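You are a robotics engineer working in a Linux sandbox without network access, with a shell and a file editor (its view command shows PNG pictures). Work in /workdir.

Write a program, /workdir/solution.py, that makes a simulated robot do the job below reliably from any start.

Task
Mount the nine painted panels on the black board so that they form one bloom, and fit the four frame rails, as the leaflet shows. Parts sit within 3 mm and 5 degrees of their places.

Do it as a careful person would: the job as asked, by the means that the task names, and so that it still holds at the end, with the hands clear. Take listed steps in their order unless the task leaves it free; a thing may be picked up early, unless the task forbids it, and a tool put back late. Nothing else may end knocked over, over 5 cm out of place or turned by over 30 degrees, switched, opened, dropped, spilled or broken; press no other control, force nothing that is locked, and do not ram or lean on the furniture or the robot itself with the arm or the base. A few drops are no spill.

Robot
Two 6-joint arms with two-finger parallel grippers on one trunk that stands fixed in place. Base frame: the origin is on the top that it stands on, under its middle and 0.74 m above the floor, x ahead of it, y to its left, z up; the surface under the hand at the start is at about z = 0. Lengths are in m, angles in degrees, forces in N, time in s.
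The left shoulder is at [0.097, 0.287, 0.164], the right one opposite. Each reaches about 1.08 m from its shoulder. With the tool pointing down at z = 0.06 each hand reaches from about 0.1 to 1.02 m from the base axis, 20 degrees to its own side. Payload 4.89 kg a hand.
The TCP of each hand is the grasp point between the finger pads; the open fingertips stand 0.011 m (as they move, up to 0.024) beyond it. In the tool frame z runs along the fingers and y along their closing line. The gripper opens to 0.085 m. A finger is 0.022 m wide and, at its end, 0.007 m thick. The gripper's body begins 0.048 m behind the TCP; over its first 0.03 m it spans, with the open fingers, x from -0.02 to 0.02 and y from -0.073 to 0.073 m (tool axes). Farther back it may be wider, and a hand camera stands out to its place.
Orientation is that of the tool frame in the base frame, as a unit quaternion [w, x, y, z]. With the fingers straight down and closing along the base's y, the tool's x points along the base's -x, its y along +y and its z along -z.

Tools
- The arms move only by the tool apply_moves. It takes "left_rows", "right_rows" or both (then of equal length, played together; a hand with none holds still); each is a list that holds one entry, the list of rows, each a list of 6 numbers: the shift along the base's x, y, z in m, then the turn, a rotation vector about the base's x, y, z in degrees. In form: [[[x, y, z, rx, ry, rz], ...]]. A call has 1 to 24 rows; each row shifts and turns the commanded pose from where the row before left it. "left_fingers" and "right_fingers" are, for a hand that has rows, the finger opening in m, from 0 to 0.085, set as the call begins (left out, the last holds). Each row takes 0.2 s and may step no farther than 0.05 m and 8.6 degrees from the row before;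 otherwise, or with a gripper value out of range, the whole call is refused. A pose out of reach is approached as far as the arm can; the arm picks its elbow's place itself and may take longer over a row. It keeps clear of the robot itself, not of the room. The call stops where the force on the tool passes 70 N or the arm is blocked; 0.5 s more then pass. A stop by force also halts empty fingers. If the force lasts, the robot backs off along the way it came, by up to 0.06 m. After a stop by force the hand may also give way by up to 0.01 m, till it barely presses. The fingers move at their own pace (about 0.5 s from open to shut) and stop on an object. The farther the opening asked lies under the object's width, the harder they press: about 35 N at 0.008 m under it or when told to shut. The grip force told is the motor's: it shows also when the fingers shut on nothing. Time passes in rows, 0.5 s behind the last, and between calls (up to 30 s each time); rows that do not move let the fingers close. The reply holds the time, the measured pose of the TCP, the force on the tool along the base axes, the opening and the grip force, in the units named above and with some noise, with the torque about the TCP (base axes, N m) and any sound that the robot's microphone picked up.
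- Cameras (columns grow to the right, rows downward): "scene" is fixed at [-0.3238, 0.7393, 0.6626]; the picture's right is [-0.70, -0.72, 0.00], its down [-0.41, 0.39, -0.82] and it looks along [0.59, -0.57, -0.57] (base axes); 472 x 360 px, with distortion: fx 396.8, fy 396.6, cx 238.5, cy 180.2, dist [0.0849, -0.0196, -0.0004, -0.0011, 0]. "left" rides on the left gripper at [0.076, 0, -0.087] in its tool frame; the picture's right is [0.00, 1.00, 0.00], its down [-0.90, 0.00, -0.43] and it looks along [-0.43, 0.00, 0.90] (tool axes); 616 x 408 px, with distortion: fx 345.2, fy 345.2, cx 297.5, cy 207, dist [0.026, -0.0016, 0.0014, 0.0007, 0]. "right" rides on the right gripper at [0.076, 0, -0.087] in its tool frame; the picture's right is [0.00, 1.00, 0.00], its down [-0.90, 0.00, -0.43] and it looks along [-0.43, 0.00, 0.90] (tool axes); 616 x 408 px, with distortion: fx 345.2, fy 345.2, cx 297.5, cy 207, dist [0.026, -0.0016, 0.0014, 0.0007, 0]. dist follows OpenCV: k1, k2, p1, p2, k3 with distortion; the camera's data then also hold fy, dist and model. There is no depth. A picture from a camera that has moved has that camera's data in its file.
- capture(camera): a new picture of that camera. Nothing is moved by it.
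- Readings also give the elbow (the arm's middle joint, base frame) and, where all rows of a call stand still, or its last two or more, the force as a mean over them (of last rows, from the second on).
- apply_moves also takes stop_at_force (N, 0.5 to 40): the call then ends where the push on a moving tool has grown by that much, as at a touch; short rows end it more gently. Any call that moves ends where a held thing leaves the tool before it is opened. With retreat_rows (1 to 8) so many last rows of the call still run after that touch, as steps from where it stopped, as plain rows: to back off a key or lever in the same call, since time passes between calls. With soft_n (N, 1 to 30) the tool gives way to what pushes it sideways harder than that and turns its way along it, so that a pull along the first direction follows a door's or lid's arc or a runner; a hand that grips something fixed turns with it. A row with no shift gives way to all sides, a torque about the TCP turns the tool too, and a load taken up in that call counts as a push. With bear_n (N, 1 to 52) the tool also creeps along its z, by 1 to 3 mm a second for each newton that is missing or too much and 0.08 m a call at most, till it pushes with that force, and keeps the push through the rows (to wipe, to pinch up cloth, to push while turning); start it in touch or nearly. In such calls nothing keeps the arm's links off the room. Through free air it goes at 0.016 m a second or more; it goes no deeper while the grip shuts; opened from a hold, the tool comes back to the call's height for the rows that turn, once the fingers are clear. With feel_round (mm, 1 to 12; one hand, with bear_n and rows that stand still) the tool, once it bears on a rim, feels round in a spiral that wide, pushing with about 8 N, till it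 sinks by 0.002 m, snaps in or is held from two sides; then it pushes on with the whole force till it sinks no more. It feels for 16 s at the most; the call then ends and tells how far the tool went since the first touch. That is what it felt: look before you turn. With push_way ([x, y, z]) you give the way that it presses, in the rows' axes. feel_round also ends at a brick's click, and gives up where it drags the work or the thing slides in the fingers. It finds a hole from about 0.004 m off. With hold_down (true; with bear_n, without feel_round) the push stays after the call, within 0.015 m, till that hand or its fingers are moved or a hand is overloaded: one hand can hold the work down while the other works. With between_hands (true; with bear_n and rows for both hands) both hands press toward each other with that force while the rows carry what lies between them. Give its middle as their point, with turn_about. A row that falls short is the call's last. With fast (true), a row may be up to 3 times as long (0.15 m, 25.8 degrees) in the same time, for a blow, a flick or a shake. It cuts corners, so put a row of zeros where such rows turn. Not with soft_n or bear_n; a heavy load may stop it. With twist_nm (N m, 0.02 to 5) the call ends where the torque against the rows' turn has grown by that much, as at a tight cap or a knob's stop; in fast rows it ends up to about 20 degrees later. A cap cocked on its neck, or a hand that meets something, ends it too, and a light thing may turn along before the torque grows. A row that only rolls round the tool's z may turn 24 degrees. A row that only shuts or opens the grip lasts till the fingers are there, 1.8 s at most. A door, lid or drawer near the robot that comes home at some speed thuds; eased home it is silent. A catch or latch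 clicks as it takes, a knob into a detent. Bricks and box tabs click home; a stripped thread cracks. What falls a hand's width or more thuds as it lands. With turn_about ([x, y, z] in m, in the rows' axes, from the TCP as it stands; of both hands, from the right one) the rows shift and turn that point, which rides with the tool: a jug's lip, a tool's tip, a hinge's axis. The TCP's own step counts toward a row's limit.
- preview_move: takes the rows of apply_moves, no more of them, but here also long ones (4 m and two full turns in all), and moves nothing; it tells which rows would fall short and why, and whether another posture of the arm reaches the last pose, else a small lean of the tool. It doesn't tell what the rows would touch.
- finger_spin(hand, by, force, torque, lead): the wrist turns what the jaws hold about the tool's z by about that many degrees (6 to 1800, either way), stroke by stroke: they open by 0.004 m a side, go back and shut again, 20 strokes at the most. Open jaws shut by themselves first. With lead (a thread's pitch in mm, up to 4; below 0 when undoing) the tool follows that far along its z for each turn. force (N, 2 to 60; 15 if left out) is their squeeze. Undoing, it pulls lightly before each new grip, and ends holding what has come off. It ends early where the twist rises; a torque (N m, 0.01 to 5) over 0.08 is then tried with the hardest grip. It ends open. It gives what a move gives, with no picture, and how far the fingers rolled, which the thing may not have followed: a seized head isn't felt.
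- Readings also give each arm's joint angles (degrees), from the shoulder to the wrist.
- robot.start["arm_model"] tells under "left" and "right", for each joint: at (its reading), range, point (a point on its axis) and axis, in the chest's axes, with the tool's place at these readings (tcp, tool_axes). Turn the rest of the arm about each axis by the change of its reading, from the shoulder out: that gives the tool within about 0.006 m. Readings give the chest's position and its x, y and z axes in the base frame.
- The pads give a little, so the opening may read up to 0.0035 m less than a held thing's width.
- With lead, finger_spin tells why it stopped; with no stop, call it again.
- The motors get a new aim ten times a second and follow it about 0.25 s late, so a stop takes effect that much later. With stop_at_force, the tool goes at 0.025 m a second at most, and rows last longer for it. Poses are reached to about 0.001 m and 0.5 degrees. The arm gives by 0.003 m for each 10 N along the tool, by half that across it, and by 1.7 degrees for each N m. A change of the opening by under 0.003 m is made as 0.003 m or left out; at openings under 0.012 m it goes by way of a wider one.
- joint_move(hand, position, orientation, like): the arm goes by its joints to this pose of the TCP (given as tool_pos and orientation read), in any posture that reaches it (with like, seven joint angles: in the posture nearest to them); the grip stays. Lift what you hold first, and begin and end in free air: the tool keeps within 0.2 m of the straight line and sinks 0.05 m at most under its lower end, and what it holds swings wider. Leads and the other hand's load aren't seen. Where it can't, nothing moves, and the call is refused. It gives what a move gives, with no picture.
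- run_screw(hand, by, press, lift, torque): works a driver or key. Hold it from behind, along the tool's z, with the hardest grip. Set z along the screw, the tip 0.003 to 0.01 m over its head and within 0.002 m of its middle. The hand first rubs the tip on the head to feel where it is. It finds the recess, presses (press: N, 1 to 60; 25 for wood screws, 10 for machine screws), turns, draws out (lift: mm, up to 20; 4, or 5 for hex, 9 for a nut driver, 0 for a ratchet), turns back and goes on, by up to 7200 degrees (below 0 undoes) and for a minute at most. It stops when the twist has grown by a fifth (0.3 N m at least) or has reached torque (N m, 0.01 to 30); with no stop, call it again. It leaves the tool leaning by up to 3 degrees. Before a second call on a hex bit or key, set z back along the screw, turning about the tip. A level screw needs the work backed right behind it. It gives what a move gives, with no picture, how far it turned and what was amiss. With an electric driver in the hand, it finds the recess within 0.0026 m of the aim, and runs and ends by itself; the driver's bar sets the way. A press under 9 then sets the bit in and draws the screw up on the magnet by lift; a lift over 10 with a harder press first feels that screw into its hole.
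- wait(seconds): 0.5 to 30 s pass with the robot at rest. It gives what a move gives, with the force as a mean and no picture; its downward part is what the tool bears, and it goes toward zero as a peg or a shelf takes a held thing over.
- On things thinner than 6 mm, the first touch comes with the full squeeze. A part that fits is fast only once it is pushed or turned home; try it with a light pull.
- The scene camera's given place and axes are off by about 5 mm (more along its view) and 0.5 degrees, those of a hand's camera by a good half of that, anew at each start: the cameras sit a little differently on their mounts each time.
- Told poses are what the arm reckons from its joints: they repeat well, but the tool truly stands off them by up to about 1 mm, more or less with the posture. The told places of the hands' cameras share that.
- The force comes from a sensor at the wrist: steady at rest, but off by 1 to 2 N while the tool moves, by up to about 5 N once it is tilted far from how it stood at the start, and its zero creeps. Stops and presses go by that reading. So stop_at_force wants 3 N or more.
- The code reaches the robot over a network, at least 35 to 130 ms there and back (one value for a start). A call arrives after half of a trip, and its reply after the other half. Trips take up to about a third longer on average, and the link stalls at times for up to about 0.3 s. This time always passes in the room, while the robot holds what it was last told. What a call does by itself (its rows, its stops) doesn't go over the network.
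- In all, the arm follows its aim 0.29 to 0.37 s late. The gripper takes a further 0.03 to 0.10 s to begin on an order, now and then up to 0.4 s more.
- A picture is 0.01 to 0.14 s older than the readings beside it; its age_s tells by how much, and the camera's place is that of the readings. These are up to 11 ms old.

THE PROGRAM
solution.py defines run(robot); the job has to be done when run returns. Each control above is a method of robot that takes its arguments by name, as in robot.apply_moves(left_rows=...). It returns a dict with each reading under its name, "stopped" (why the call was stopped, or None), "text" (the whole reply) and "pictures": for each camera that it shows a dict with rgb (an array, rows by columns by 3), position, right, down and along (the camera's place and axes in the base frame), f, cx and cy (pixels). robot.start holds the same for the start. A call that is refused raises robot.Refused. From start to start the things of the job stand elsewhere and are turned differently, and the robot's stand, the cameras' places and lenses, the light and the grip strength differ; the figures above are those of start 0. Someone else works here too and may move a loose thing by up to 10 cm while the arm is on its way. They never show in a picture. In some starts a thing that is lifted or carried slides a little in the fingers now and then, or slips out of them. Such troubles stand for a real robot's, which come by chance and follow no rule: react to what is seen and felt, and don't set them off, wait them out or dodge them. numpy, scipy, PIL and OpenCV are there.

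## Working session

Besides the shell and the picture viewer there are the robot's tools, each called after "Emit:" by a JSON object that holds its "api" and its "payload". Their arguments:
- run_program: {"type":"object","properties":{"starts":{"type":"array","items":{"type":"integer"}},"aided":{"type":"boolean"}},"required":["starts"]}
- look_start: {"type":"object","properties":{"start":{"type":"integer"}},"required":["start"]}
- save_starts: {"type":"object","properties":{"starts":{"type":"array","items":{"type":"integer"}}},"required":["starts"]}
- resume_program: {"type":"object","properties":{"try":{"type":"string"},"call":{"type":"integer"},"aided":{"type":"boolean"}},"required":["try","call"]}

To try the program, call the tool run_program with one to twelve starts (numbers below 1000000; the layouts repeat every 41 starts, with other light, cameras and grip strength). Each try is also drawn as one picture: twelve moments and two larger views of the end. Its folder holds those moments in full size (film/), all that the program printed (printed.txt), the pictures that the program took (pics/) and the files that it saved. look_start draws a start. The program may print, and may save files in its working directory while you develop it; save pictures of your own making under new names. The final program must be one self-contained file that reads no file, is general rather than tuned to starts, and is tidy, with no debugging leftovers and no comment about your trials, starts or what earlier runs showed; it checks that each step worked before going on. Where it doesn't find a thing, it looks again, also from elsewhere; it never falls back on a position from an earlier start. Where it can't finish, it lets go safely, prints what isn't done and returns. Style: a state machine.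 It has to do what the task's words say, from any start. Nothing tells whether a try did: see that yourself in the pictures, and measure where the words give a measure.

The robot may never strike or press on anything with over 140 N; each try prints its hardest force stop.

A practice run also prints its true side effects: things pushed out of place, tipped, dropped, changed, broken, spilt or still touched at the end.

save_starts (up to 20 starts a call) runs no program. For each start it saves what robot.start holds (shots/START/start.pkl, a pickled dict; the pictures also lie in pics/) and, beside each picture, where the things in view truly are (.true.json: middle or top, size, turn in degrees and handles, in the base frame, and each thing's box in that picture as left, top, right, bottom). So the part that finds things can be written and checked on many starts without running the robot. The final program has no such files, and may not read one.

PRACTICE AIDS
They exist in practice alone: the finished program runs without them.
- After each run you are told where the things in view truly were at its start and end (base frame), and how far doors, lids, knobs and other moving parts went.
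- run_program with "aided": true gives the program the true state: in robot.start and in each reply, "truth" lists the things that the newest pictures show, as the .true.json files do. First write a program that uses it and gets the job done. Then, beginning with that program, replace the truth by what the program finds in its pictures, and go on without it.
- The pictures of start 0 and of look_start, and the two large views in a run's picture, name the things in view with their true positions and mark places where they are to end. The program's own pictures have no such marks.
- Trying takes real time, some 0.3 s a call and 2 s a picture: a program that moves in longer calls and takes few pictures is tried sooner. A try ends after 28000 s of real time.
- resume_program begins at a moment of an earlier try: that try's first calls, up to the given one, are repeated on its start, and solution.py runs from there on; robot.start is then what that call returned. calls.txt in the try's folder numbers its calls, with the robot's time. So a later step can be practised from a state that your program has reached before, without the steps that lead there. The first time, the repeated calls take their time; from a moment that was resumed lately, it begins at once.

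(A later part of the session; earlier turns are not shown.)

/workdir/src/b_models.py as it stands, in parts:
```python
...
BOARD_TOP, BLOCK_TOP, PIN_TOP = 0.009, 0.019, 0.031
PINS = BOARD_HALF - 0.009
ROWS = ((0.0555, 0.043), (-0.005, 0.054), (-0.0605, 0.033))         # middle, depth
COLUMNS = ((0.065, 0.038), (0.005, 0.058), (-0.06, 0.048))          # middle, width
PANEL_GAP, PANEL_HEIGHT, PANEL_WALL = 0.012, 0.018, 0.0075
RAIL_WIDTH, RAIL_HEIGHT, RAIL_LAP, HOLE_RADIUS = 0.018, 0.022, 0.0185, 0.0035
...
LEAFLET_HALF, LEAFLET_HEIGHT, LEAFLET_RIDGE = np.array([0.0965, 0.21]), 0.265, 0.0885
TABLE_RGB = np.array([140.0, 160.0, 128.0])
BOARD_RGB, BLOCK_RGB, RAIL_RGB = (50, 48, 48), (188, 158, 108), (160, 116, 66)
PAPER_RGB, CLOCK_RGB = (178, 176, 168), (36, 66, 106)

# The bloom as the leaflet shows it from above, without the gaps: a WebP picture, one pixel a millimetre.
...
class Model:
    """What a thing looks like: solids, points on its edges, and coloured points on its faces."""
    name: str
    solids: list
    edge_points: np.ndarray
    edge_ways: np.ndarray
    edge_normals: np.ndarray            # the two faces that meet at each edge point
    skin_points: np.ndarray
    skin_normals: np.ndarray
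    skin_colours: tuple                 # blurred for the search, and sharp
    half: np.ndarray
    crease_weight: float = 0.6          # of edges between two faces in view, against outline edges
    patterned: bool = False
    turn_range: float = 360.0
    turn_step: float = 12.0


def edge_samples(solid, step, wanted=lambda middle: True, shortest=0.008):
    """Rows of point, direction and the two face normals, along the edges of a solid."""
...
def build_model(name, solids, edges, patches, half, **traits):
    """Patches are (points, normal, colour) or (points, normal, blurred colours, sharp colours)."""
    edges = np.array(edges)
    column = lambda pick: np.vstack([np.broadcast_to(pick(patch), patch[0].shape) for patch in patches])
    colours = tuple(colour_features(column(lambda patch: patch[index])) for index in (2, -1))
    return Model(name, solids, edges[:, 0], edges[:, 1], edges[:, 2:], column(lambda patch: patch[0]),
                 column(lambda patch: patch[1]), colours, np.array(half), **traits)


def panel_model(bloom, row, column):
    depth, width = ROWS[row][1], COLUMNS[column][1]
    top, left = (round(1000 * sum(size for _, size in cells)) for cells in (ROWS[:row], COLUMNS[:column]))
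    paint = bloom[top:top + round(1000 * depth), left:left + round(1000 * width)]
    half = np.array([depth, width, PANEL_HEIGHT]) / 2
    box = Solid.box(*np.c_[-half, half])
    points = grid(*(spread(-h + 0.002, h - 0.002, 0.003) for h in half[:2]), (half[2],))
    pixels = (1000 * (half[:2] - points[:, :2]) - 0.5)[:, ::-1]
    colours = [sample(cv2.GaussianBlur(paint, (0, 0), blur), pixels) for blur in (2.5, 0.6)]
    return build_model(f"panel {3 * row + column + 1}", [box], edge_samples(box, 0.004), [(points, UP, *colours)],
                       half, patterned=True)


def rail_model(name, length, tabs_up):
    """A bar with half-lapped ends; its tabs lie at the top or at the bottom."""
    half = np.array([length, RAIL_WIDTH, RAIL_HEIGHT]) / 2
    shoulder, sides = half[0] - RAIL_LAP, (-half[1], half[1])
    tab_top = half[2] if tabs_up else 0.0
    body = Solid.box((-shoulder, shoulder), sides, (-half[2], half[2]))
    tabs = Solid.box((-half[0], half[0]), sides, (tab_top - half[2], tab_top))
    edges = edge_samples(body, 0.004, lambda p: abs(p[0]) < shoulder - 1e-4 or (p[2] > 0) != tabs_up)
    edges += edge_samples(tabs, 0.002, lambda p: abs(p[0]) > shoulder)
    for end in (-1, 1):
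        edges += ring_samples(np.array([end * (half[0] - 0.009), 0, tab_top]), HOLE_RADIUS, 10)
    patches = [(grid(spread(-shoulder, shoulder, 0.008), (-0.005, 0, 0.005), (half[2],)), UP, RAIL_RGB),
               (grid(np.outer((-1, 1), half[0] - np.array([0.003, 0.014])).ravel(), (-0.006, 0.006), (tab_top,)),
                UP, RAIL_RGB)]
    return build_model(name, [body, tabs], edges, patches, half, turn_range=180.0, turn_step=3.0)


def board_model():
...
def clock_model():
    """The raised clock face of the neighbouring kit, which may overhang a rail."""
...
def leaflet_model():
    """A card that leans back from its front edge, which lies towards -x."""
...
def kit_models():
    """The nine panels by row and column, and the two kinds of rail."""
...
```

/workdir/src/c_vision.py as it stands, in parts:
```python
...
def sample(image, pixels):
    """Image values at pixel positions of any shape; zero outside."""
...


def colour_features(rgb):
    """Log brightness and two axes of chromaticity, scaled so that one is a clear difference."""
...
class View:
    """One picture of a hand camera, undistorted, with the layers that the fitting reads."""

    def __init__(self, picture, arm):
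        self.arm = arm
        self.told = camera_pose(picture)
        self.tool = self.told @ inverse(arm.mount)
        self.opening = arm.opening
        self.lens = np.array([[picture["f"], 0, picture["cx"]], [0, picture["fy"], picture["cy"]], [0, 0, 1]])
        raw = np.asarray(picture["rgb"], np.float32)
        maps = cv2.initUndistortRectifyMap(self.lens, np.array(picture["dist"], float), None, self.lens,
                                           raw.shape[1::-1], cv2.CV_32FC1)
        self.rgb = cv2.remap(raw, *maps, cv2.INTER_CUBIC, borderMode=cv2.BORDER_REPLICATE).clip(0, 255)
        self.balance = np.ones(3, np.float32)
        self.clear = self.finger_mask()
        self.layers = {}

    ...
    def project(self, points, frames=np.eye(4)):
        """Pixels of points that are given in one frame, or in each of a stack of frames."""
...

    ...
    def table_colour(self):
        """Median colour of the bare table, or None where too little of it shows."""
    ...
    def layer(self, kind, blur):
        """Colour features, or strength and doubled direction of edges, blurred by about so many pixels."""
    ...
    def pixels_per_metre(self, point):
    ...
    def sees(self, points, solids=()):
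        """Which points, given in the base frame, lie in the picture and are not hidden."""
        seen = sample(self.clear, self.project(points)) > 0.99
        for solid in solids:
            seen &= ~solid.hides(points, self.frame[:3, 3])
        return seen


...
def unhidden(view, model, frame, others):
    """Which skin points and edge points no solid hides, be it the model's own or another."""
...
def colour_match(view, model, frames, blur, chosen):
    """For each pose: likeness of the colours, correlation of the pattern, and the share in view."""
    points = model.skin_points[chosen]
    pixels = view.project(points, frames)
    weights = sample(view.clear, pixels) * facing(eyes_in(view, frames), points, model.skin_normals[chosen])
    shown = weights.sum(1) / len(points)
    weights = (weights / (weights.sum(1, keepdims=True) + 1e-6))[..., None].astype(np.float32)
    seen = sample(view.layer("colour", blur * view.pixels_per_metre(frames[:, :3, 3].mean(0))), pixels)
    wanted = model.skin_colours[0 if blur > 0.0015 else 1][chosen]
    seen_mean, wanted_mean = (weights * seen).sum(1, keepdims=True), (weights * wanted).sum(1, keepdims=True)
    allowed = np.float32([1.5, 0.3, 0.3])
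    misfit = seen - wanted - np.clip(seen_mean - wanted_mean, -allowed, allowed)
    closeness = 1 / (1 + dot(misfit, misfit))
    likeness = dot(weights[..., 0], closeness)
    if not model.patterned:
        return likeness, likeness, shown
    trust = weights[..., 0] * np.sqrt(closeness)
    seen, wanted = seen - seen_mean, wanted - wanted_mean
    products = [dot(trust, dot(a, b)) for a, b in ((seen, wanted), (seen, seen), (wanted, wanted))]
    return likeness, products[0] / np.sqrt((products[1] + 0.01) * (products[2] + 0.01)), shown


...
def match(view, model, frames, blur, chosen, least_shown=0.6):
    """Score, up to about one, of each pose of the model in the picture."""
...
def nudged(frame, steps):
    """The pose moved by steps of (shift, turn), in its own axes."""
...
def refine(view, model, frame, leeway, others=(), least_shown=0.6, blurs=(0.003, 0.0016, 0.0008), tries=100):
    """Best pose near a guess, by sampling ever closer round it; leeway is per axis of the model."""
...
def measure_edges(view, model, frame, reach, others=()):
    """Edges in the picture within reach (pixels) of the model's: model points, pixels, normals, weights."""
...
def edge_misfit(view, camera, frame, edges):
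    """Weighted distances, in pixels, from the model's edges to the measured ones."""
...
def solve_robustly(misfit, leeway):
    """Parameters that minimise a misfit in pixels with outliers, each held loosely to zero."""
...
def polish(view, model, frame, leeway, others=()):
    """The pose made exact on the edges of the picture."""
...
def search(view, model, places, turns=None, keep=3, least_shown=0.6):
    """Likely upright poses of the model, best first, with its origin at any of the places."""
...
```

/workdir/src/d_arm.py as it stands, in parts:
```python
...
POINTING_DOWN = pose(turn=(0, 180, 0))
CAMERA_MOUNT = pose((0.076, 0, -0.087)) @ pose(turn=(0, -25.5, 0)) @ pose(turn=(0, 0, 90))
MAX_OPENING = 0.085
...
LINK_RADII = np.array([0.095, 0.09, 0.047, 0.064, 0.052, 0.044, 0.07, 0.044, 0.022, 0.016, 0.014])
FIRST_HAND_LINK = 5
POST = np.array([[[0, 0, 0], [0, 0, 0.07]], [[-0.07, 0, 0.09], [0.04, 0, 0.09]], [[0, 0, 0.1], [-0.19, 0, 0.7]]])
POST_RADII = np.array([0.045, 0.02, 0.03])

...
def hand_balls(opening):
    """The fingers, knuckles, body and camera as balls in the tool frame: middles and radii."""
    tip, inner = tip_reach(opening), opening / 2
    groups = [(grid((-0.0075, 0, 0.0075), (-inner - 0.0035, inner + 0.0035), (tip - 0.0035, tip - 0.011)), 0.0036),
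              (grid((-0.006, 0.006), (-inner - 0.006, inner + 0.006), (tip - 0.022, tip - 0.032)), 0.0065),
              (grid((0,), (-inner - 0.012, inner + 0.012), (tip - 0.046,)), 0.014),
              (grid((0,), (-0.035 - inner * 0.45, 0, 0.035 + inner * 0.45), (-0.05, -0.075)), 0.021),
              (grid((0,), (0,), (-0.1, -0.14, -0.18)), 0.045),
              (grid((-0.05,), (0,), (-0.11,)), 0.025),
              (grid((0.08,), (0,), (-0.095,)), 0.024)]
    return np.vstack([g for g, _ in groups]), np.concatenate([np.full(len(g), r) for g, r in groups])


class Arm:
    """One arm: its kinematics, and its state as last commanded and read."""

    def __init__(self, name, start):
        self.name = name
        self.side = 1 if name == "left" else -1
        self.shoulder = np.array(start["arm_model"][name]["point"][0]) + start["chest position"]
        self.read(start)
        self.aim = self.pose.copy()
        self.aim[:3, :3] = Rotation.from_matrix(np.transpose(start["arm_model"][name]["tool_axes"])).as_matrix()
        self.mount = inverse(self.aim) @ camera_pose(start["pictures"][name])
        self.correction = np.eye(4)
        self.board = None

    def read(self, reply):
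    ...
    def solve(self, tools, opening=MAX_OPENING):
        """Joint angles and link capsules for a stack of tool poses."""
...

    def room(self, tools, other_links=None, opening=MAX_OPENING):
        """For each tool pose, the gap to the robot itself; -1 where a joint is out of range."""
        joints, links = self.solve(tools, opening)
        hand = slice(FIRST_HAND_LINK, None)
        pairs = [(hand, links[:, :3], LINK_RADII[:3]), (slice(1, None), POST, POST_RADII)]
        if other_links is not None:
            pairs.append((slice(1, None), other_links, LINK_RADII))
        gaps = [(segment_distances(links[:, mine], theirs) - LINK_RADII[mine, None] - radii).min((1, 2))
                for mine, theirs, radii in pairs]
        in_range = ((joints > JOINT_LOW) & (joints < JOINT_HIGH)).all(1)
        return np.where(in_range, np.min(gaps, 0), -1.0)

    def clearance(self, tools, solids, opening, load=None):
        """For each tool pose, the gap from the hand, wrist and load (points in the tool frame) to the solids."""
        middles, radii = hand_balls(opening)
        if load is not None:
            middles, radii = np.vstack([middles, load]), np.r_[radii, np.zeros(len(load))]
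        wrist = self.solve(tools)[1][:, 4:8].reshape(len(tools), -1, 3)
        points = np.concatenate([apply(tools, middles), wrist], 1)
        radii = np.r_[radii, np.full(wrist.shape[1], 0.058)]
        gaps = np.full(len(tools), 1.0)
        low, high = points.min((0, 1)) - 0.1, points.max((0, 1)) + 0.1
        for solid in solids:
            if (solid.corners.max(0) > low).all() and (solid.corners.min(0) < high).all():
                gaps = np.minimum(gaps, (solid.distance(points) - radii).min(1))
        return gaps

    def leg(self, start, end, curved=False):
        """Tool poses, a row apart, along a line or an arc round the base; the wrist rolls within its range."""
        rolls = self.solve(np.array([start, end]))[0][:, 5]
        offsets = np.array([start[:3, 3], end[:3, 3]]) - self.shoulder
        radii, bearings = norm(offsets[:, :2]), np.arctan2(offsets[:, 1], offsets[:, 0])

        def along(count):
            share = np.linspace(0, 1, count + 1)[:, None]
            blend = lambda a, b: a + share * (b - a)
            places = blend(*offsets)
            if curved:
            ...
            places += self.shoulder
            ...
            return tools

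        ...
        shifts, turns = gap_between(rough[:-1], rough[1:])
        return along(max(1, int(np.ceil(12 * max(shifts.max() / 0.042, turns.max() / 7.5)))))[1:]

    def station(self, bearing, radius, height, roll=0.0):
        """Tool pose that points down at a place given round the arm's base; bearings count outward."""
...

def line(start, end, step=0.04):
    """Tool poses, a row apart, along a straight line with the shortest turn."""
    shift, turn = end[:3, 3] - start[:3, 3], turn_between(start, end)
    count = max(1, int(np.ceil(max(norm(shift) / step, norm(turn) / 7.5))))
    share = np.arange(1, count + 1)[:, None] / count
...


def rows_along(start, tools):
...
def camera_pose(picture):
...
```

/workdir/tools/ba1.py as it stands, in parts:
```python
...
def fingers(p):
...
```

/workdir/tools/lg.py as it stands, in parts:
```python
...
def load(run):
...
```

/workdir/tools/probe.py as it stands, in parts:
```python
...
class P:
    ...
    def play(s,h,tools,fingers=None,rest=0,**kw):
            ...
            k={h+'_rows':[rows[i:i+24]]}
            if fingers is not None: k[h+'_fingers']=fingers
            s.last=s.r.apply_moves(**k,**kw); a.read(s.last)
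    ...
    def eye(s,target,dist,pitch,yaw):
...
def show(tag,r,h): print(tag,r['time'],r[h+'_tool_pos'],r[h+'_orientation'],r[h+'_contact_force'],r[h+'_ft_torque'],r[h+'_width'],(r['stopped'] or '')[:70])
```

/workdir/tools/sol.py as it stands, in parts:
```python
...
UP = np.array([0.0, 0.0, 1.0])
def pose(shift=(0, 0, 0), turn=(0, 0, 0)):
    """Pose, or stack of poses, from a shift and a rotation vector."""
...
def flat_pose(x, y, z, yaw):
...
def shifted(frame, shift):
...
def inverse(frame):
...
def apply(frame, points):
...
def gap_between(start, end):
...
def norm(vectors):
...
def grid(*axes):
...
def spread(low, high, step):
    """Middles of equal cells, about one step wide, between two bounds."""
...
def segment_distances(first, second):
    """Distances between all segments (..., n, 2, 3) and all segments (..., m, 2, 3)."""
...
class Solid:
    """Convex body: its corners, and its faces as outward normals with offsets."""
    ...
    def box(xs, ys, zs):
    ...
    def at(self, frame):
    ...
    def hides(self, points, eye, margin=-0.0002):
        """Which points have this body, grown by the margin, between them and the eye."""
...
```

View /workdir/v/a.png

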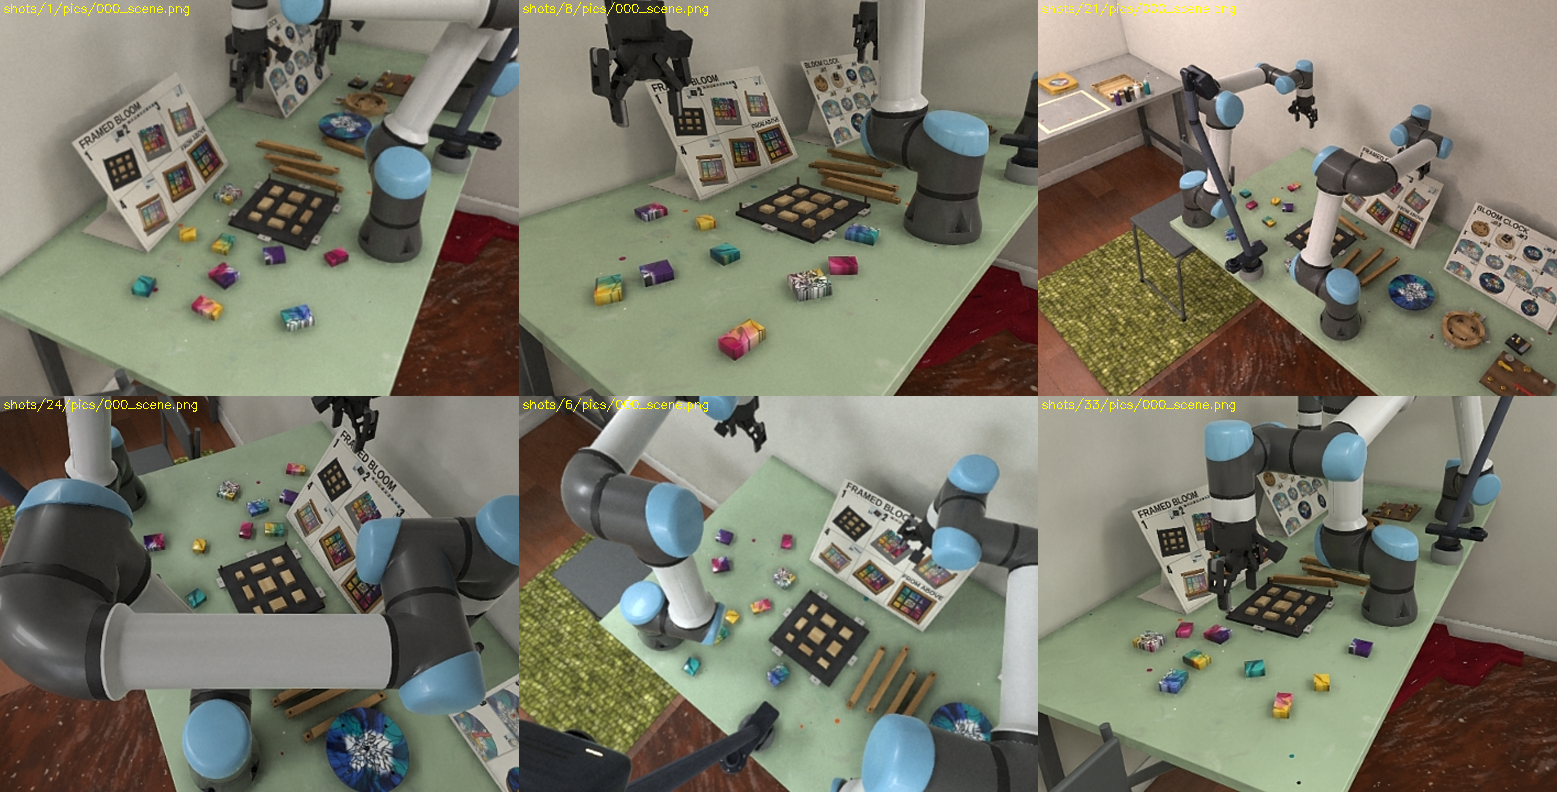

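```bash
cd /workdir; python3 - <<'E'
p='src/b_models.py'; s=open(p).read()
s=s.replace("skin_colours: tuple                 # blurred for the search, and sharp","skin_colours: list                  # one set for each of PAINT_BLURS")
s=s.replace('''    """Patches are (points, normal, colour) or (points, normal, blurred colours, sharp colours)."""
    edges = np.array(edges)
    column = lambda pick: np.vstack([np.broadcast_to(pick(patch), patch[0].shape) for patch in patches])
    colours = tuple(colour_features(column(lambda patch: patch[index])) for index in (2, -1))
    return Model(name, solids, edges[:, 0], edges[:, 1], edges[:, 2:], column(lambda patch: patch[0]),
                 column(lambda patch: patch[1]), colours, np.array(half), **traits)
''','''    """Patches are (points, normal, colour); the colour is one for all, or one for each blur and point."""
    edges = np.array(edges)
    normals = np.vstack([np.broadcast_to(normal, points.shape) for points, normal, _ in patches])
    colours = np.concatenate([np.broadcast_to(colour, (len(PAINT_BLURS),) + points.shape)
                              for points, _, colour in patches], 1)
    return Model(name, solids, edges[:, 0], edges[:, 1], edges[:, 2:], np.vstack([patch[0] for patch in patches]),
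                 normals, colour_features(colours), np.array(half), **traits)
''')
s=s.replace("skin_colours: list                  # one","skin_colours: np.ndarray            # one")
s=s.replace("colours = [sample(cv2.GaussianBlur(paint, (0, 0), blur), pixels) for blur in (2.5, 0.6)]","colours = [sample(cv2.GaussianBlur(paint, (0, 0), 1000 * blur), pixels) for blur in PAINT_BLURS]")
s=s.replace("[(points, UP, *colours)]","[(points, UP, colours)]")
s=s.replace("PAPER_RGB, CLOCK_RGB = (178, 176, 168), (36, 66, 106)","PAPER_RGB, CLOCK_RGB = (178, 176, 168), (36, 66, 106)\nPAINT_BLURS = np.array([0.0007, 0.0012, 0.0019, 0.003])")
s=s.replace("edges = edge_samples(body, 0.004, lambda p: abs(p[0]) < shoulder - 1e-4 or (p[2] > 0) != tabs_up)","""edges = edge_samples(body, 0.006, lambda p: abs(p[0]) < shoulder - 1e-4)
    edges += edge_samples(body, 0.002, lambda p: abs(p[0]) > shoulder - 1e-4 and (p[2] > 0) != tabs_up)""")
s=s.replace("HOLE_RADIUS, 10)","HOLE_RADIUS, 14)")
open(p,'w').write(s)

p='src/c_vision.py'; s=open(p).read()
s=s.replace('''    seen = sample(view.layer("colour", blur * view.pixels_per_metre(frames[:, :3, 3].mean(0))), pixels)
    wanted = model.skin_colours[0 if blur > 0.0015 else 1][chosen]
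''','''    scale = view.pixels_per_metre(frames[:, :3, 3].mean(0))
    seen = sample(view.layer("colour", blur * scale), pixels)
    wanted = model.skin_colours[np.abs(PAINT_BLURS - np.hypot(blur, 1 / scale)).argmin(), chosen]
''')
s=s.replace('''    def __init__(self, picture, arm):
        self.arm = arm
''','''    def __init__(self, picture, arm, links=np.zeros((0, 2, 3)), link_radii=np.zeros(0)):
        self.arm = arm
        self.links, self.link_radii = links, link_radii
''')
s=s.replace('''        seen = sample(self.clear, self.project(points)) > 0.99
        for solid in solids:
            seen &= ~solid.hides(points, self.frame[:3, 3])
        return seen
''','''        eye = self.frame[:3, 3]
        seen = sample(self.clear, self.project(points)) > 0.99
        seen[seen] = in_sight(np.broadcast_to(eye, points[seen].shape), points[seen], self.links, self.link_radii)
        for solid in solids:
            seen[seen] = ~solid.hides(points[seen], eye)
        return seen


def in_sight(eyes, points, links, radii):
    """Which lines of sight pass all the robot's links."""
    return (segment_distances(np.stack([eyes, points], 1), links) > radii).all(1)
''')
s+='''

def slide_along(view, model, frame, others, least_shown):
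    """The pose of a long thing, shifted along its length to where its ends fit best."""
    steps = np.outer(np.arange(-0.06, 0.06, 0.0015), np.eye(6)[0])
    chosen = unhidden(view, model, frame, others)
    if min(map(len, chosen)) < 8:
        return frame
    return nudged(frame, steps[match(view, model, nudged(frame, steps), 0.0012, chosen, least_shown).argmax()])
'''
open(p,'w').write(s)

p='src/d_arm.py'; s=open(p).read()
s=s.replace('''              (grid((-0.006, 0.006), (-inner - 0.006, inner + 0.006), (tip - 0.022, tip - 0.032)), 0.0065),
''','''              (grid((-0.004, 0.004), (-inner - 0.0097, inner + 0.0097), (tip - 0.0098, tip - 0.016)), 0.0038),
              (grid((-0.005, 0.005), (-inner - 0.0075, inner + 0.0075), (tip - 0.022, tip - 0.032)), 0.007),
''')
s=s.replace('''"""One arm: its kinematics, and its state as last commanded and read."""''','''"""One arm: its kinematics, its state as last read, and what the calibration found."""''')
s=s.replace('''        self.aim = self.pose.copy()
        self.aim[:3, :3] = Rotation.from_matrix(np.transpose(start["arm_model"][name]["tool_axes"])).as_matrix()
        self.mount = inverse(self.aim) @ camera_pose(start["pictures"][name])
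        self.correction = np.eye(4)
        self.board = None
''','''        self.mount = inverse(self.pose) @ camera_pose(start["pictures"][name])
        self.correction = np.eye(4)     # from the camera's told pose to its true one
        self.board = None               # the board's pose as this arm measures it
        self.balance = np.ones(3)       # the camera's white balance
''')
s=s.replace('''    def room(self, tools, other_links=None''','''    def links(self, tool=None):
        return self.solve((self.pose if tool is None else tool)[None])[1][0]

    def room(self, tools, other_links=None''')
s=s.replace('''        """Tool poses, a row apart, along a line or an arc round the base; the wrist rolls within its range."""''','''        """Tool poses along a line, or an arc round the base; the wrist rolls within its range."""''')
s=s.replace("max(shifts.max() / 0.042, turns.max() / 7.5)","max(shifts.max() / PATH_STEP, turns.max() / PATH_TURN)")
s=s.replace('''def line(start, end, step=0.04):
    """Tool poses, a row apart, along a straight line with the shortest turn."""''','''def line(start, end, step=PATH_STEP):
    """Tool poses along a straight line with the shortest turn."""''')
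s=s.replace("norm(turn) / 7.5","norm(turn) / PATH_TURN")
s=s.replace("FIRST_HAND_LINK = 5\n","FIRST_HAND_LINK = 5\nPATH_STEP, PATH_TURN = 0.01, 1.85   # between the poses of a planned path; a row covers up to four\n")
open(p,'w').write(s)
E
cat > src/e_scene.py <<'E'


# ---------------------------------------------------------------- what lies where

TABLE = Solid.box((-1, 2), (-2, 2), (-0.1, 0))
TALLEST = LEAFLET_HEIGHT + 0.01
TABLE_PLACES = grid(spread(-0.06, 0.8, 0.006), spread(-0.7, 1.15, 0.006), (0,))
FOUND, STILL_THERE = 0.68, 0.58         # scores of a match


@dataclass(eq=False)
class Seat:
    """A part's place, in the board frame."""
    name: str
    model: Model
    places: list            # more than one where the part fits either way round
    entry: float            # how far above its seat the part meets its block or pins
    step: int               # seats of a lower step are filled first
    part: "Thing" = None
    tries: int = 0


@dataclass(eq=False)
class Thing:
    model: Model
    frame: np.ndarray = None            # where it was last seen
    missing: bool = True
    detail: float = 0.0                 # pixels a metre in the picture that placed it
    tumbled: bool = False               # it may lie at any height and tilt

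    def solids(self):
        return [] if self.frame is None else [solid.at(self.frame) for solid in self.model.solids]

    def points(self, frame=None):
        return apply(self.frame if frame is None else frame, self.model.edge_points)

    def note(self, frame, view):
        self.frame, self.missing, self.detail = frame, False, view.pixels_per_metre(frame[:3, 3])


def kit_seats():
    """The seats in the leaflet's order. Corners go first and the middle last, to leave room for the fingers."""
    panels, short_rail, long_rail = kit_models()
    seats = []
    for (row, column), model in panels.items():
        place = pose((ROWS[row][0], COLUMNS[column][0], BOARD_TOP + PANEL_HEIGHT / 2))
        seats.append(Seat(model.name, model, [place], BLOCK_TOP - BOARD_TOP, (row == 1) + (column == 1)))
    height = BOARD_TOP + RAIL_HEIGHT / 2
    for name, side in (("left", 1), ("right", -1)):
        places = [flat_pose(0, side * PINS[1], height, yaw) for yaw in (0, 180)]
        seats.append(Seat(name + " short rail", short_rail, places, PIN_TOP - BOARD_TOP, 3))
    for name, side in (("far", 1), ("near", -1)):
        places = [flat_pose(side * PINS[0], 0, height, yaw) for yaw in (90, -90)]
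        seats.append(Seat(name + " long rail", long_rail, places, PIN_TOP - BOARD_TOP - RAIL_HEIGHT / 2, 4))
    return seats


def leeway_for(model, shift, lift=0.0):
    """Leeway that lets the ends of a model move about as far as its middle."""
    swing = np.degrees(np.array([lift, lift, 0.8 * shift]) / np.r_[model.half[1::-1], norm(model.half[:2])])
    return np.r_[shift, shift, lift, np.minimum(swing, 12)]


class Scene:
    """The board, the parts and the things in the way, as the pictures have shown them."""

    def __init__(self):
        self.seats = kit_seats()
        self.parts = [Thing(seat.model) for seat in self.seats]
        self.board, self.leaflet, self.clock = Thing(board_model()), Thing(leaflet_model()), Thing(clock_model())
        self.held = None

    def loose(self):
        mounted = [seat.part for seat in self.seats]
        return [part for part in self.parts if part not in mounted and part is not self.held]

    def solids(self, *left_out):
        things = [self.board, self.leaflet, self.clock] + self.parts
        return [solid for thing in things if thing not in left_out for solid in thing.solids()]

    def obstacles(self, *left_out):
        """The solids, the table, and the space over ground that has not been looked at."""
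        if self.leaflet.missing:
            unknown = Solid.box((-1, 2), (-2, 2), (0, TALLEST))
        else:
            unknown = Solid.box((0.2, 1), (-2, -0.46), (0, TALLEST)).at(self.board.frame)
        return self.solids(self.held, *left_out) + [TABLE, unknown]

    def set_board(self, frame):
        self.board.frame = frame
        for seat in self.seats:
            if seat.part is not None:
                seat.part.frame = frame @ seat.places[0]

    def observe(self, view):
        """Brings the scene up to date with a picture."""
        if self.board.missing:
            self.find_fixture(view, self.board, self.likely_places(view, self.board.model, 0.004, 150))
        if self.board.missing:
            return
        offsets = TABLE_PLACES - self.board.frame[:3, 3]
        if self.leaflet.missing:
            behind = (offsets[:, 0] > 0.2) & (np.abs(offsets[:, 1]) < 0.3)
            self.find_fixture(view, self.leaflet, TABLE_PLACES[behind][::2], np.arange(-30.0, 31, 3))
        if self.clock.missing:
            self.find_fixture(view, self.clock, TABLE_PLACES[view.sees(TABLE_PLACES) & (norm(offsets) > 0.2)])
        for part in self.loose():
            if part.frame is not None:
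                self.follow(view, part)
        self.find_parts(view, [part for part in self.loose() if part.missing])

    def likely_places(self, view, model, blur, count):
        """Places for the origin of a model where the picture has the colour of its middle."""
        middle = norm(model.skin_points[:, :2]) < 0.014
        height = model.skin_points[middle, 2].mean()
        rest = 0 if model is self.board.model else model.half[2]
        tops = TABLE_PLACES + (rest + height) * UP
        tops = tops[(norm(tops - view.frame[:3, 3]) < 0.65) & view.sees(tops, self.leaflet.solids())]
        if not len(tops):
            return tops
        seen = sample(view.layer("colour", blur * view.pixels_per_metre(tops.mean(0))), view.project(tops))
        difference = norm((seen - model.skin_colours[-1, middle].mean(0)) * [0.4, 1, 1])
        return tops[np.argsort(difference)[:count]] - height * UP

    def find_fixture(self, view, thing, places, turns=None):
        fits = [refine(view, thing.model, frame, leeway_for(thing.model, 0.005), self.solids(thing))
                for frame in search(view, thing.model, places, turns)]
        frame, score = max(fits, key=lambda fit: fit[1], default=(None, 0))
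        if score > FOUND:
            thing.note(frame, view)

    def shown(self, view, part, frame=None):
        """The share of a part's top that the picture must show."""
        points = apply(part.frame if frame is None else frame, part.model.skin_points)
        return view.sees(points, self.solids(part)).mean()

    def follow(self, view, part):
        """Checks that a part is still where it was, and places it better if this picture is closer."""
        detail = view.pixels_per_metre(part.frame[:3, 3])
        if detail < 600 or self.shown(view, part) < 0.65:
            return
        leeway = leeway_for(part.model, 0.003, 0.002 if part.tumbled else 0)
        frame, score = refine(view, part.model, part.frame, leeway, self.solids(part))
        if score < STILL_THERE:
            part.missing = True
        elif part.missing or detail > 0.8 * part.detail:
            part.note(frame, view)

    def find_parts(self, view, wanted):
        """Searches the picture for missing parts; the best fit takes a place."""
        others = self.solids(*wanted)
        fits = []
        for model in dict.fromkeys(part.model for part in wanted):
            places = self.likely_places(view, model, 0.008 if model.patterned else 0.003, 600)
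            for frame in search(view, model, places, keep=3 if model.patterned else 8, least_shown=0.85):
                fits.append((*self.fit(view, model, frame, others), model))
        for frame, score, model in sorted(fits, key=lambda fit: -fit[1]):
            kin = [part for part in wanted if part.model is model and part.missing]
            if score > FOUND and kin and self.is_vacant(model, frame):
                shift = lambda part: np.inf if part.frame is None else norm(part.frame[:3, 3] - frame[:3, 3])
                min(kin, key=shift).note(frame, view)

    def fit(self, view, model, frame, others):
        leeway = leeway_for(model, 0.004)
        if not model.patterned:
            frame, _ = refine(view, model, frame, leeway, others, blurs=(0.003, 0.0016))
            frame, leeway = slide_along(view, model, frame, others, 0.85), leeway / 2
        return refine(view, model, frame, leeway, others, least_shown=0.85)

    def is_vacant(self, model, frame):
        """Whether a part could lie there without being inside something that is known."""
        inner = apply(frame, model.skin_points * [0.8, 0.6, 0])
        things = [thing for thing in [self.board, self.leaflet] + self.parts if not thing.missing]
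        return all(solid.distance(inner).min() > 0 for thing in things for solid in thing.solids())
E
cat > src/f_motion.py <<'E'


# ---------------------------------------------------------------- moving and looking

CARRY_HEIGHT = 0.044                    # of a carried part's underside
PARK_BEARINGS = (5, 40, 75, 110)
ROOM, CLEARANCE = 0.004, 0.004          # to the robot itself, and to things, on the way


class Setback(Exception):
    """A step did not go as planned."""


def at_height(frame, height):
    return shifted(frame, (height - frame[2, 3]) * UP)


def viewpoints(target, distances, slants, yaws):
    """Tool poses from which the hand camera looks at the target, at a slant from straight down."""
    distance, slant, yaw = grid(distances, slants, yaws).T
    tools = pose(turn=yaw[:, None] * UP) @ pose(turn=np.outer(25.5 - slant, (0, 1, 0))) @ POINTING_DOWN
    cameras = tools @ CAMERA_MOUNT
    return shifted(tools, target - distance[:, None] * cameras[:, :3, 2] - cameras[:, :3, 3]), slant


class Hands:
    """Moves the arms clear of each other and of the scene, and takes their pictures."""

    def __init__(self, robot, scene):
        self.robot, self.scene = robot, scene
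        self.arms = [Arm(name, robot.start) for name in ("left", "right")]

    def other(self, arm):
        return self.arms[arm is self.arms[0]]

    def parks(self, arm):
        return [arm.station(bearing, 0.29, 0.38) for bearing in PARK_BEARINGS]

    def play(self, arm, rows, opening=None, **options):
        """Plays rows; tells why they were stopped, if they were."""
        if opening is not None:
            options[arm.name + "_fingers"] = float(np.clip(opening, 0, MAX_OPENING))
        for first in range(0, len(rows), 24):
            reply = self.robot.apply_moves(**{arm.name + "_rows": [rows[first:first + 24]]}, **options)
            for each in self.arms:
                each.read(reply)
            if reply["stopped"]:
                return reply["stopped"]
        return None

    def set_fingers(self, arm, opening):
        self.play(arm, [[0.0] * 6] * 4, opening)

    def rows_for(self, arm, legs, stride=4):
        """Rows along the legs of a path, with a pause at each corner and a rest at the end."""
        rows, start = [], arm.pose
        for leg in legs:
            rows += rows_along(start, leg[::-stride][::-1]) + [[0.0] * 6]
            start = leg[-1]
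        return rows + [[0.0] * 6]

    def follow(self, arm, legs, opening=None, stride=4):
        stopped = self.play(arm, self.rows_for(arm, legs, stride), opening)
        shift, turn = gap_between(arm.pose, legs[-1][-1])
        if stopped or shift > 0.004 or turn > 2:
            raise Setback(f"the {arm.name} arm did not get through: {stopped or 'out of reach'}")

    def move_straight(self, arm, target, opening=None, stride=3):
        self.follow(arm, [line(arm.pose, target)], opening, stride)

    def feel_towards(self, arm, target, force, step=0.004):
        """Goes slowly in a line; tells whether something was met on the way."""
        return self.play(arm, rows_along(arm.pose, line(arm.pose, target, step)), stop_at_force=force) is not None

    def in_reach(self, arm, tools):
        """The robot's own word on whether it can go through these poses."""
        rows = rows_along(arm.pose, np.array(tools))
        return "every row is in reach" in self.robot.preview_move(**{arm.name + "_rows": [rows]})["text"]

    def routes(self, arm, start, end):
        """Ways of going up, across and down, lowest first, each as a list of legs."""
        lowest = max(start[2, 3], end[2, 3])
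        for height in [lowest] + [h for h in (0.09, 0.16, 0.24, 0.33, 0.42) if h > lowest + 0.01]:
            first, last = at_height(start, height), at_height(end, height)
            bearings = [np.degrees(np.arctan2(*(tool[:2, 3] - arm.shoulder[:2])[::-1])) for tool in (start, end)]
            rolls = arm.solve(np.array([start, end]))[0][:, 5]
            turning = arm.station(arm.side * np.mean(bearings), 0.4, height, arm.side * rolls.mean())
            for stops, curved in (([first, last], False), ([first, last], True), ([first, turning, last], True)):
                across = [arm.leg(a, b, curved) for a, b in zip(stops, stops[1:])]
                yield ([line(start, first)] * int(height > start[2, 3] + 0.001) + across
                       + [line(last, end)] * int(height > end[2, 3] + 0.001))

    def route(self, arm, start, end, other_tool, opening, load=None):
        """The first way that is clear, or no tighter than its own ends are."""
        links, obstacles = self.other(arm).links(other_tool), self.scene.obstacles()
        ends = np.array([start, end])
        least_room = min(ROOM, arm.room(ends[:1], links, opening)[0] - 0.001)
        least_clearance = min(CLEARANCE, arm.clearance(ends, obstacles, opening, load).min() - 0.001)
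        for legs in self.routes(arm, start, end):
            tools = np.concatenate(legs)
            if (arm.room(tools[::-2], links, opening).min() > least_room
                    and arm.clearance(tools, obstacles, opening, load).min() > least_clearance):
                return legs
        return None

    def make_way(self, arm, tools, opening):
        """Parks the other arm, if need be, so that this one can go through the given poses."""
        other = self.other(arm)
        stops = [arm.pose] + list(tools)
        for park in [other.pose] + self.parks(other):
            gaps = arm.gap_to(np.array(tools), other.links(park))
            if gaps.min() < 0.03 or not all(self.route(arm, a, b, park, opening) for a, b in zip(stops, stops[1:])):
                continue
            if park is other.pose:
                return True
            legs = self.route(other, other.pose, park, arm.pose, other.opening)
            if legs:
                self.follow(other, legs)
                return True
        return False

    def travel(self, arm, target, opening=None, load=None):
        span = max(arm.opening, opening or 0)
        legs = self.route(arm, arm.pose, target, self.other(arm).pose, span, load)
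        if not legs and self.make_way(arm, [target], span):
            legs = self.route(arm, arm.pose, target, self.other(arm).pose, span, load)
        if not legs:
            raise Setback(f"no clear way for the {arm.name} arm")
        self.follow(arm, legs, opening, 4 if load is None else 3)

    def park(self, arm):
        self.travel(arm, self.parks(arm)[0], MAX_OPENING)

    def look(self, arm):
        links = np.concatenate([arm.links()[:4], self.other(arm).links(), POST])
        radii = 0.8 * np.r_[LINK_RADII[:4], LINK_RADII, POST_RADII]
        view = View(self.robot.capture(camera=arm.name)["pictures"][arm.name], arm, links, radii)
        table = view.table_colour()
        if table is not None:
            arm.balance = TABLE_RGB / table
        view.balance = np.float32(arm.balance)
        return view

    def free_viewpoints(self, arm, target, distances, slants):
        """Reachable tool poses with a clear sight of the target, and their slants."""
        tools, slants = viewpoints(target, distances, slants, np.arange(-180.0, 180, 30))
        eyes = (tools @ CAMERA_MOUNT)[:, :3, 3]
        sights = np.stack([eyes, np.broadcast_to(target, eyes.shape)], 1)[:, None]
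        free = (segment_distances(sights, arm.solve(tools)[1][:, :4])[:, 0] > LINK_RADII[:4]).all(1)
        free &= (arm.room(tools) > 0.015) & (arm.clearance(tools, self.scene.obstacles(), MAX_OPENING) > 0.02)
        free &= np.max([arm.gap_to(tools, self.other(arm).links(park)) for park in self.parks(self.other(arm))], 0) > 0.03
        for solid in self.scene.leaflet.solids():
            free &= ~solid.hides(eyes, target)
        return tools[free], slants[free]

    def go_and_look(self, options):
        """The picture from the first of the (arm, tool pose) options that can be reached."""
        for arm, tool in options[:8]:
            if self.make_way(arm, [tool], MAX_OPENING):
                self.travel(arm, tool, MAX_OPENING)
                return self.look(arm)
        return None

    def look_at(self, target, distance, earlier=()):
        """A picture of a place on the table, if possible from another side than the earlier ones."""
        options = []
        for arm in self.arms:
            tools, slants = self.free_viewpoints(arm, target, distance * np.array([1, 1.2]), (0.0, 12.0, 25.5))
            for tool, slant in zip(tools, slants):
                shift, turn = gap_between(arm.pose, tool)
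                cost = slant / 25 + shift / 0.5 + turn / 200 + 4 * norm(tool[:3, 3] - target) / distance
                cost += sum(3 * np.exp(-gap_between(view.tool, tool)[0] / 0.08 - gap_between(view.tool, tool)[1] / 90)
                            for view in earlier)
                options.append((cost, arm, tool))
        return self.go_and_look([option[1:] for option in sorted(options, key=lambda option: option[0])])

    def calibrate(self, arm):
        """Finds how the hand camera truly sits, and where the board is for this arm, from views of the board."""
        board = self.scene.board
        spots = apply(board.frame, grid((-0.04, 0.04), (-0.05, 0.05), (BOARD_TOP,)))
        found = [self.free_viewpoints(arm, spot, (0.2, 0.27), (10.0, 25.5, 38.0)) for spot in spots]
        tools, slants = (np.concatenate(column) for column in zip(*found))
        measured = []
        for tool in in_touring_order(arm, varied(tools, np.abs(slants - 25.5) / 40, 6)):
            view = self.go_and_look([(arm, tool)])
            if view is not None:
                others = self.scene.solids(board)
                frame, score = refine(view, board.model, board.frame, leeway_for(board.model, 0.004, 0.001), others)
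                if score > STILL_THERE:
                    frame = polish(view, board.model, frame, leeway_for(board.model, 0.002, 0.002), others)
                    measured.append((view, measure_edges(view, board.model, frame, 2.0, others)))
        if len(measured) < 3:
            return []
        misfit = lambda s: np.concatenate([edge_misfit(view, nudged(view.frame, s[:6]), nudged(board.frame, s[6:]), edges)
                                           for view, edges in measured])
        steps = solve_robustly(misfit, np.array([0.003] * 3 + [0.35] * 3 + [0.005, 0.005, 0.0005, 0.1, 0.1, 1]))
        arm.correction, arm.board = nudged(arm.correction, steps[:6]), nudged(board.frame, steps[6:])
        self.scene.set_board(arm.board)
        return [view for view, _ in measured]


def varied(tools, costs, count):
    """So many of the poses, cheap and unlike one another in place and turn."""
    traits = np.c_[tools[:, :3, 3] / 0.08, tools[:, :3, 0]]
    chosen, novelty = [], np.full(len(tools), 9.0)
    for _ in range(min(count, len(tools))):
        chosen.append((novelty - costs).argmax())
        novelty = np.minimum(novelty, norm(traits - traits[chosen[-1]]))
    return tools[chosen]


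def in_touring_order(arm, tools):
    return tools[np.argsort(arm.solve(tools)[0][:, 5])] if len(tools) else tools
E
python3 - <<'E'
p='/workdir/src/d_arm.py'; s=open(p).read()
s=s.replace('''    def clearance(self, tools''','''    def gap_to(self, tools, other_links):
        """For each tool pose, the gap to the other arm."""
        gaps = segment_distances(self.solve(tools)[1], other_links) - LINK_RADII[:, None] - LINK_RADII
        return gaps.min((1, 2))

    def clearance(self, tools''')
open(p,'w').write(s)
E
df -h /workdir | tail -1; ls runs/009*/ runs/009*/pics | head -20; head -5 runs/009*/calls.txt | cut -c1-200; python3 - <<'E'
import pickle
s=pickle.load(open('/workdir/shots/4/start.pkl','rb')); print(s['left_orientation'],s['left_tool_pos'],s['arm_model']['left']['tcp'],s['arm_model']['left']['tool_axes'],{k:v for k,v in s['pictures']['left'].items() if k!='rgb'})
E
```

```text
/dev/vda        252G  1.7G   80G   3% /
runs/009_start4/:
calls.txt
film
film.png
log.pkl
pics
printed.txt
solution.py

runs/009_start4/pics:
000_left.json
000_left.png
000_right.json
000_right.png
000_scene.json
000_scene.png
005_left.json
005_left.png
007_left.json
007_left.png
1 2.3 s apply_moves
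2 4.5 s apply_moves
3 9.4 s apply_moves
4 9.5 s capture
5 12.6 s apply_moves
[0.0, 0.0, 1.0, 0.0] [0.538, 0.1601, 0.2842] [0.5379, 0.1601, 0.12] [[-1.0, -0.0004, -0.0007], [-0.0004, 1.0, -0.0003], [0.0007, -0.0003, -1.0]] {'position': array([0.4623, 0.1586, 0.3709]), 'right': array([-5.0e-04,  1.0e+00, -1.2e-03]), 'down': array([0.9028, 0.001 , 0.43  ]), 'along': array([ 4.300e-01, -9.000e-04, -9.028e-01]), 'f': 345.2, 'cx': 297.5, 'cy': 207.0, 'fy': 345.2, 'dist': array([ 0.026 , -0.0016,  0.0014,  0.0007,  0.    ]), 'model': 'radial', 'age_s': 0.034}
```

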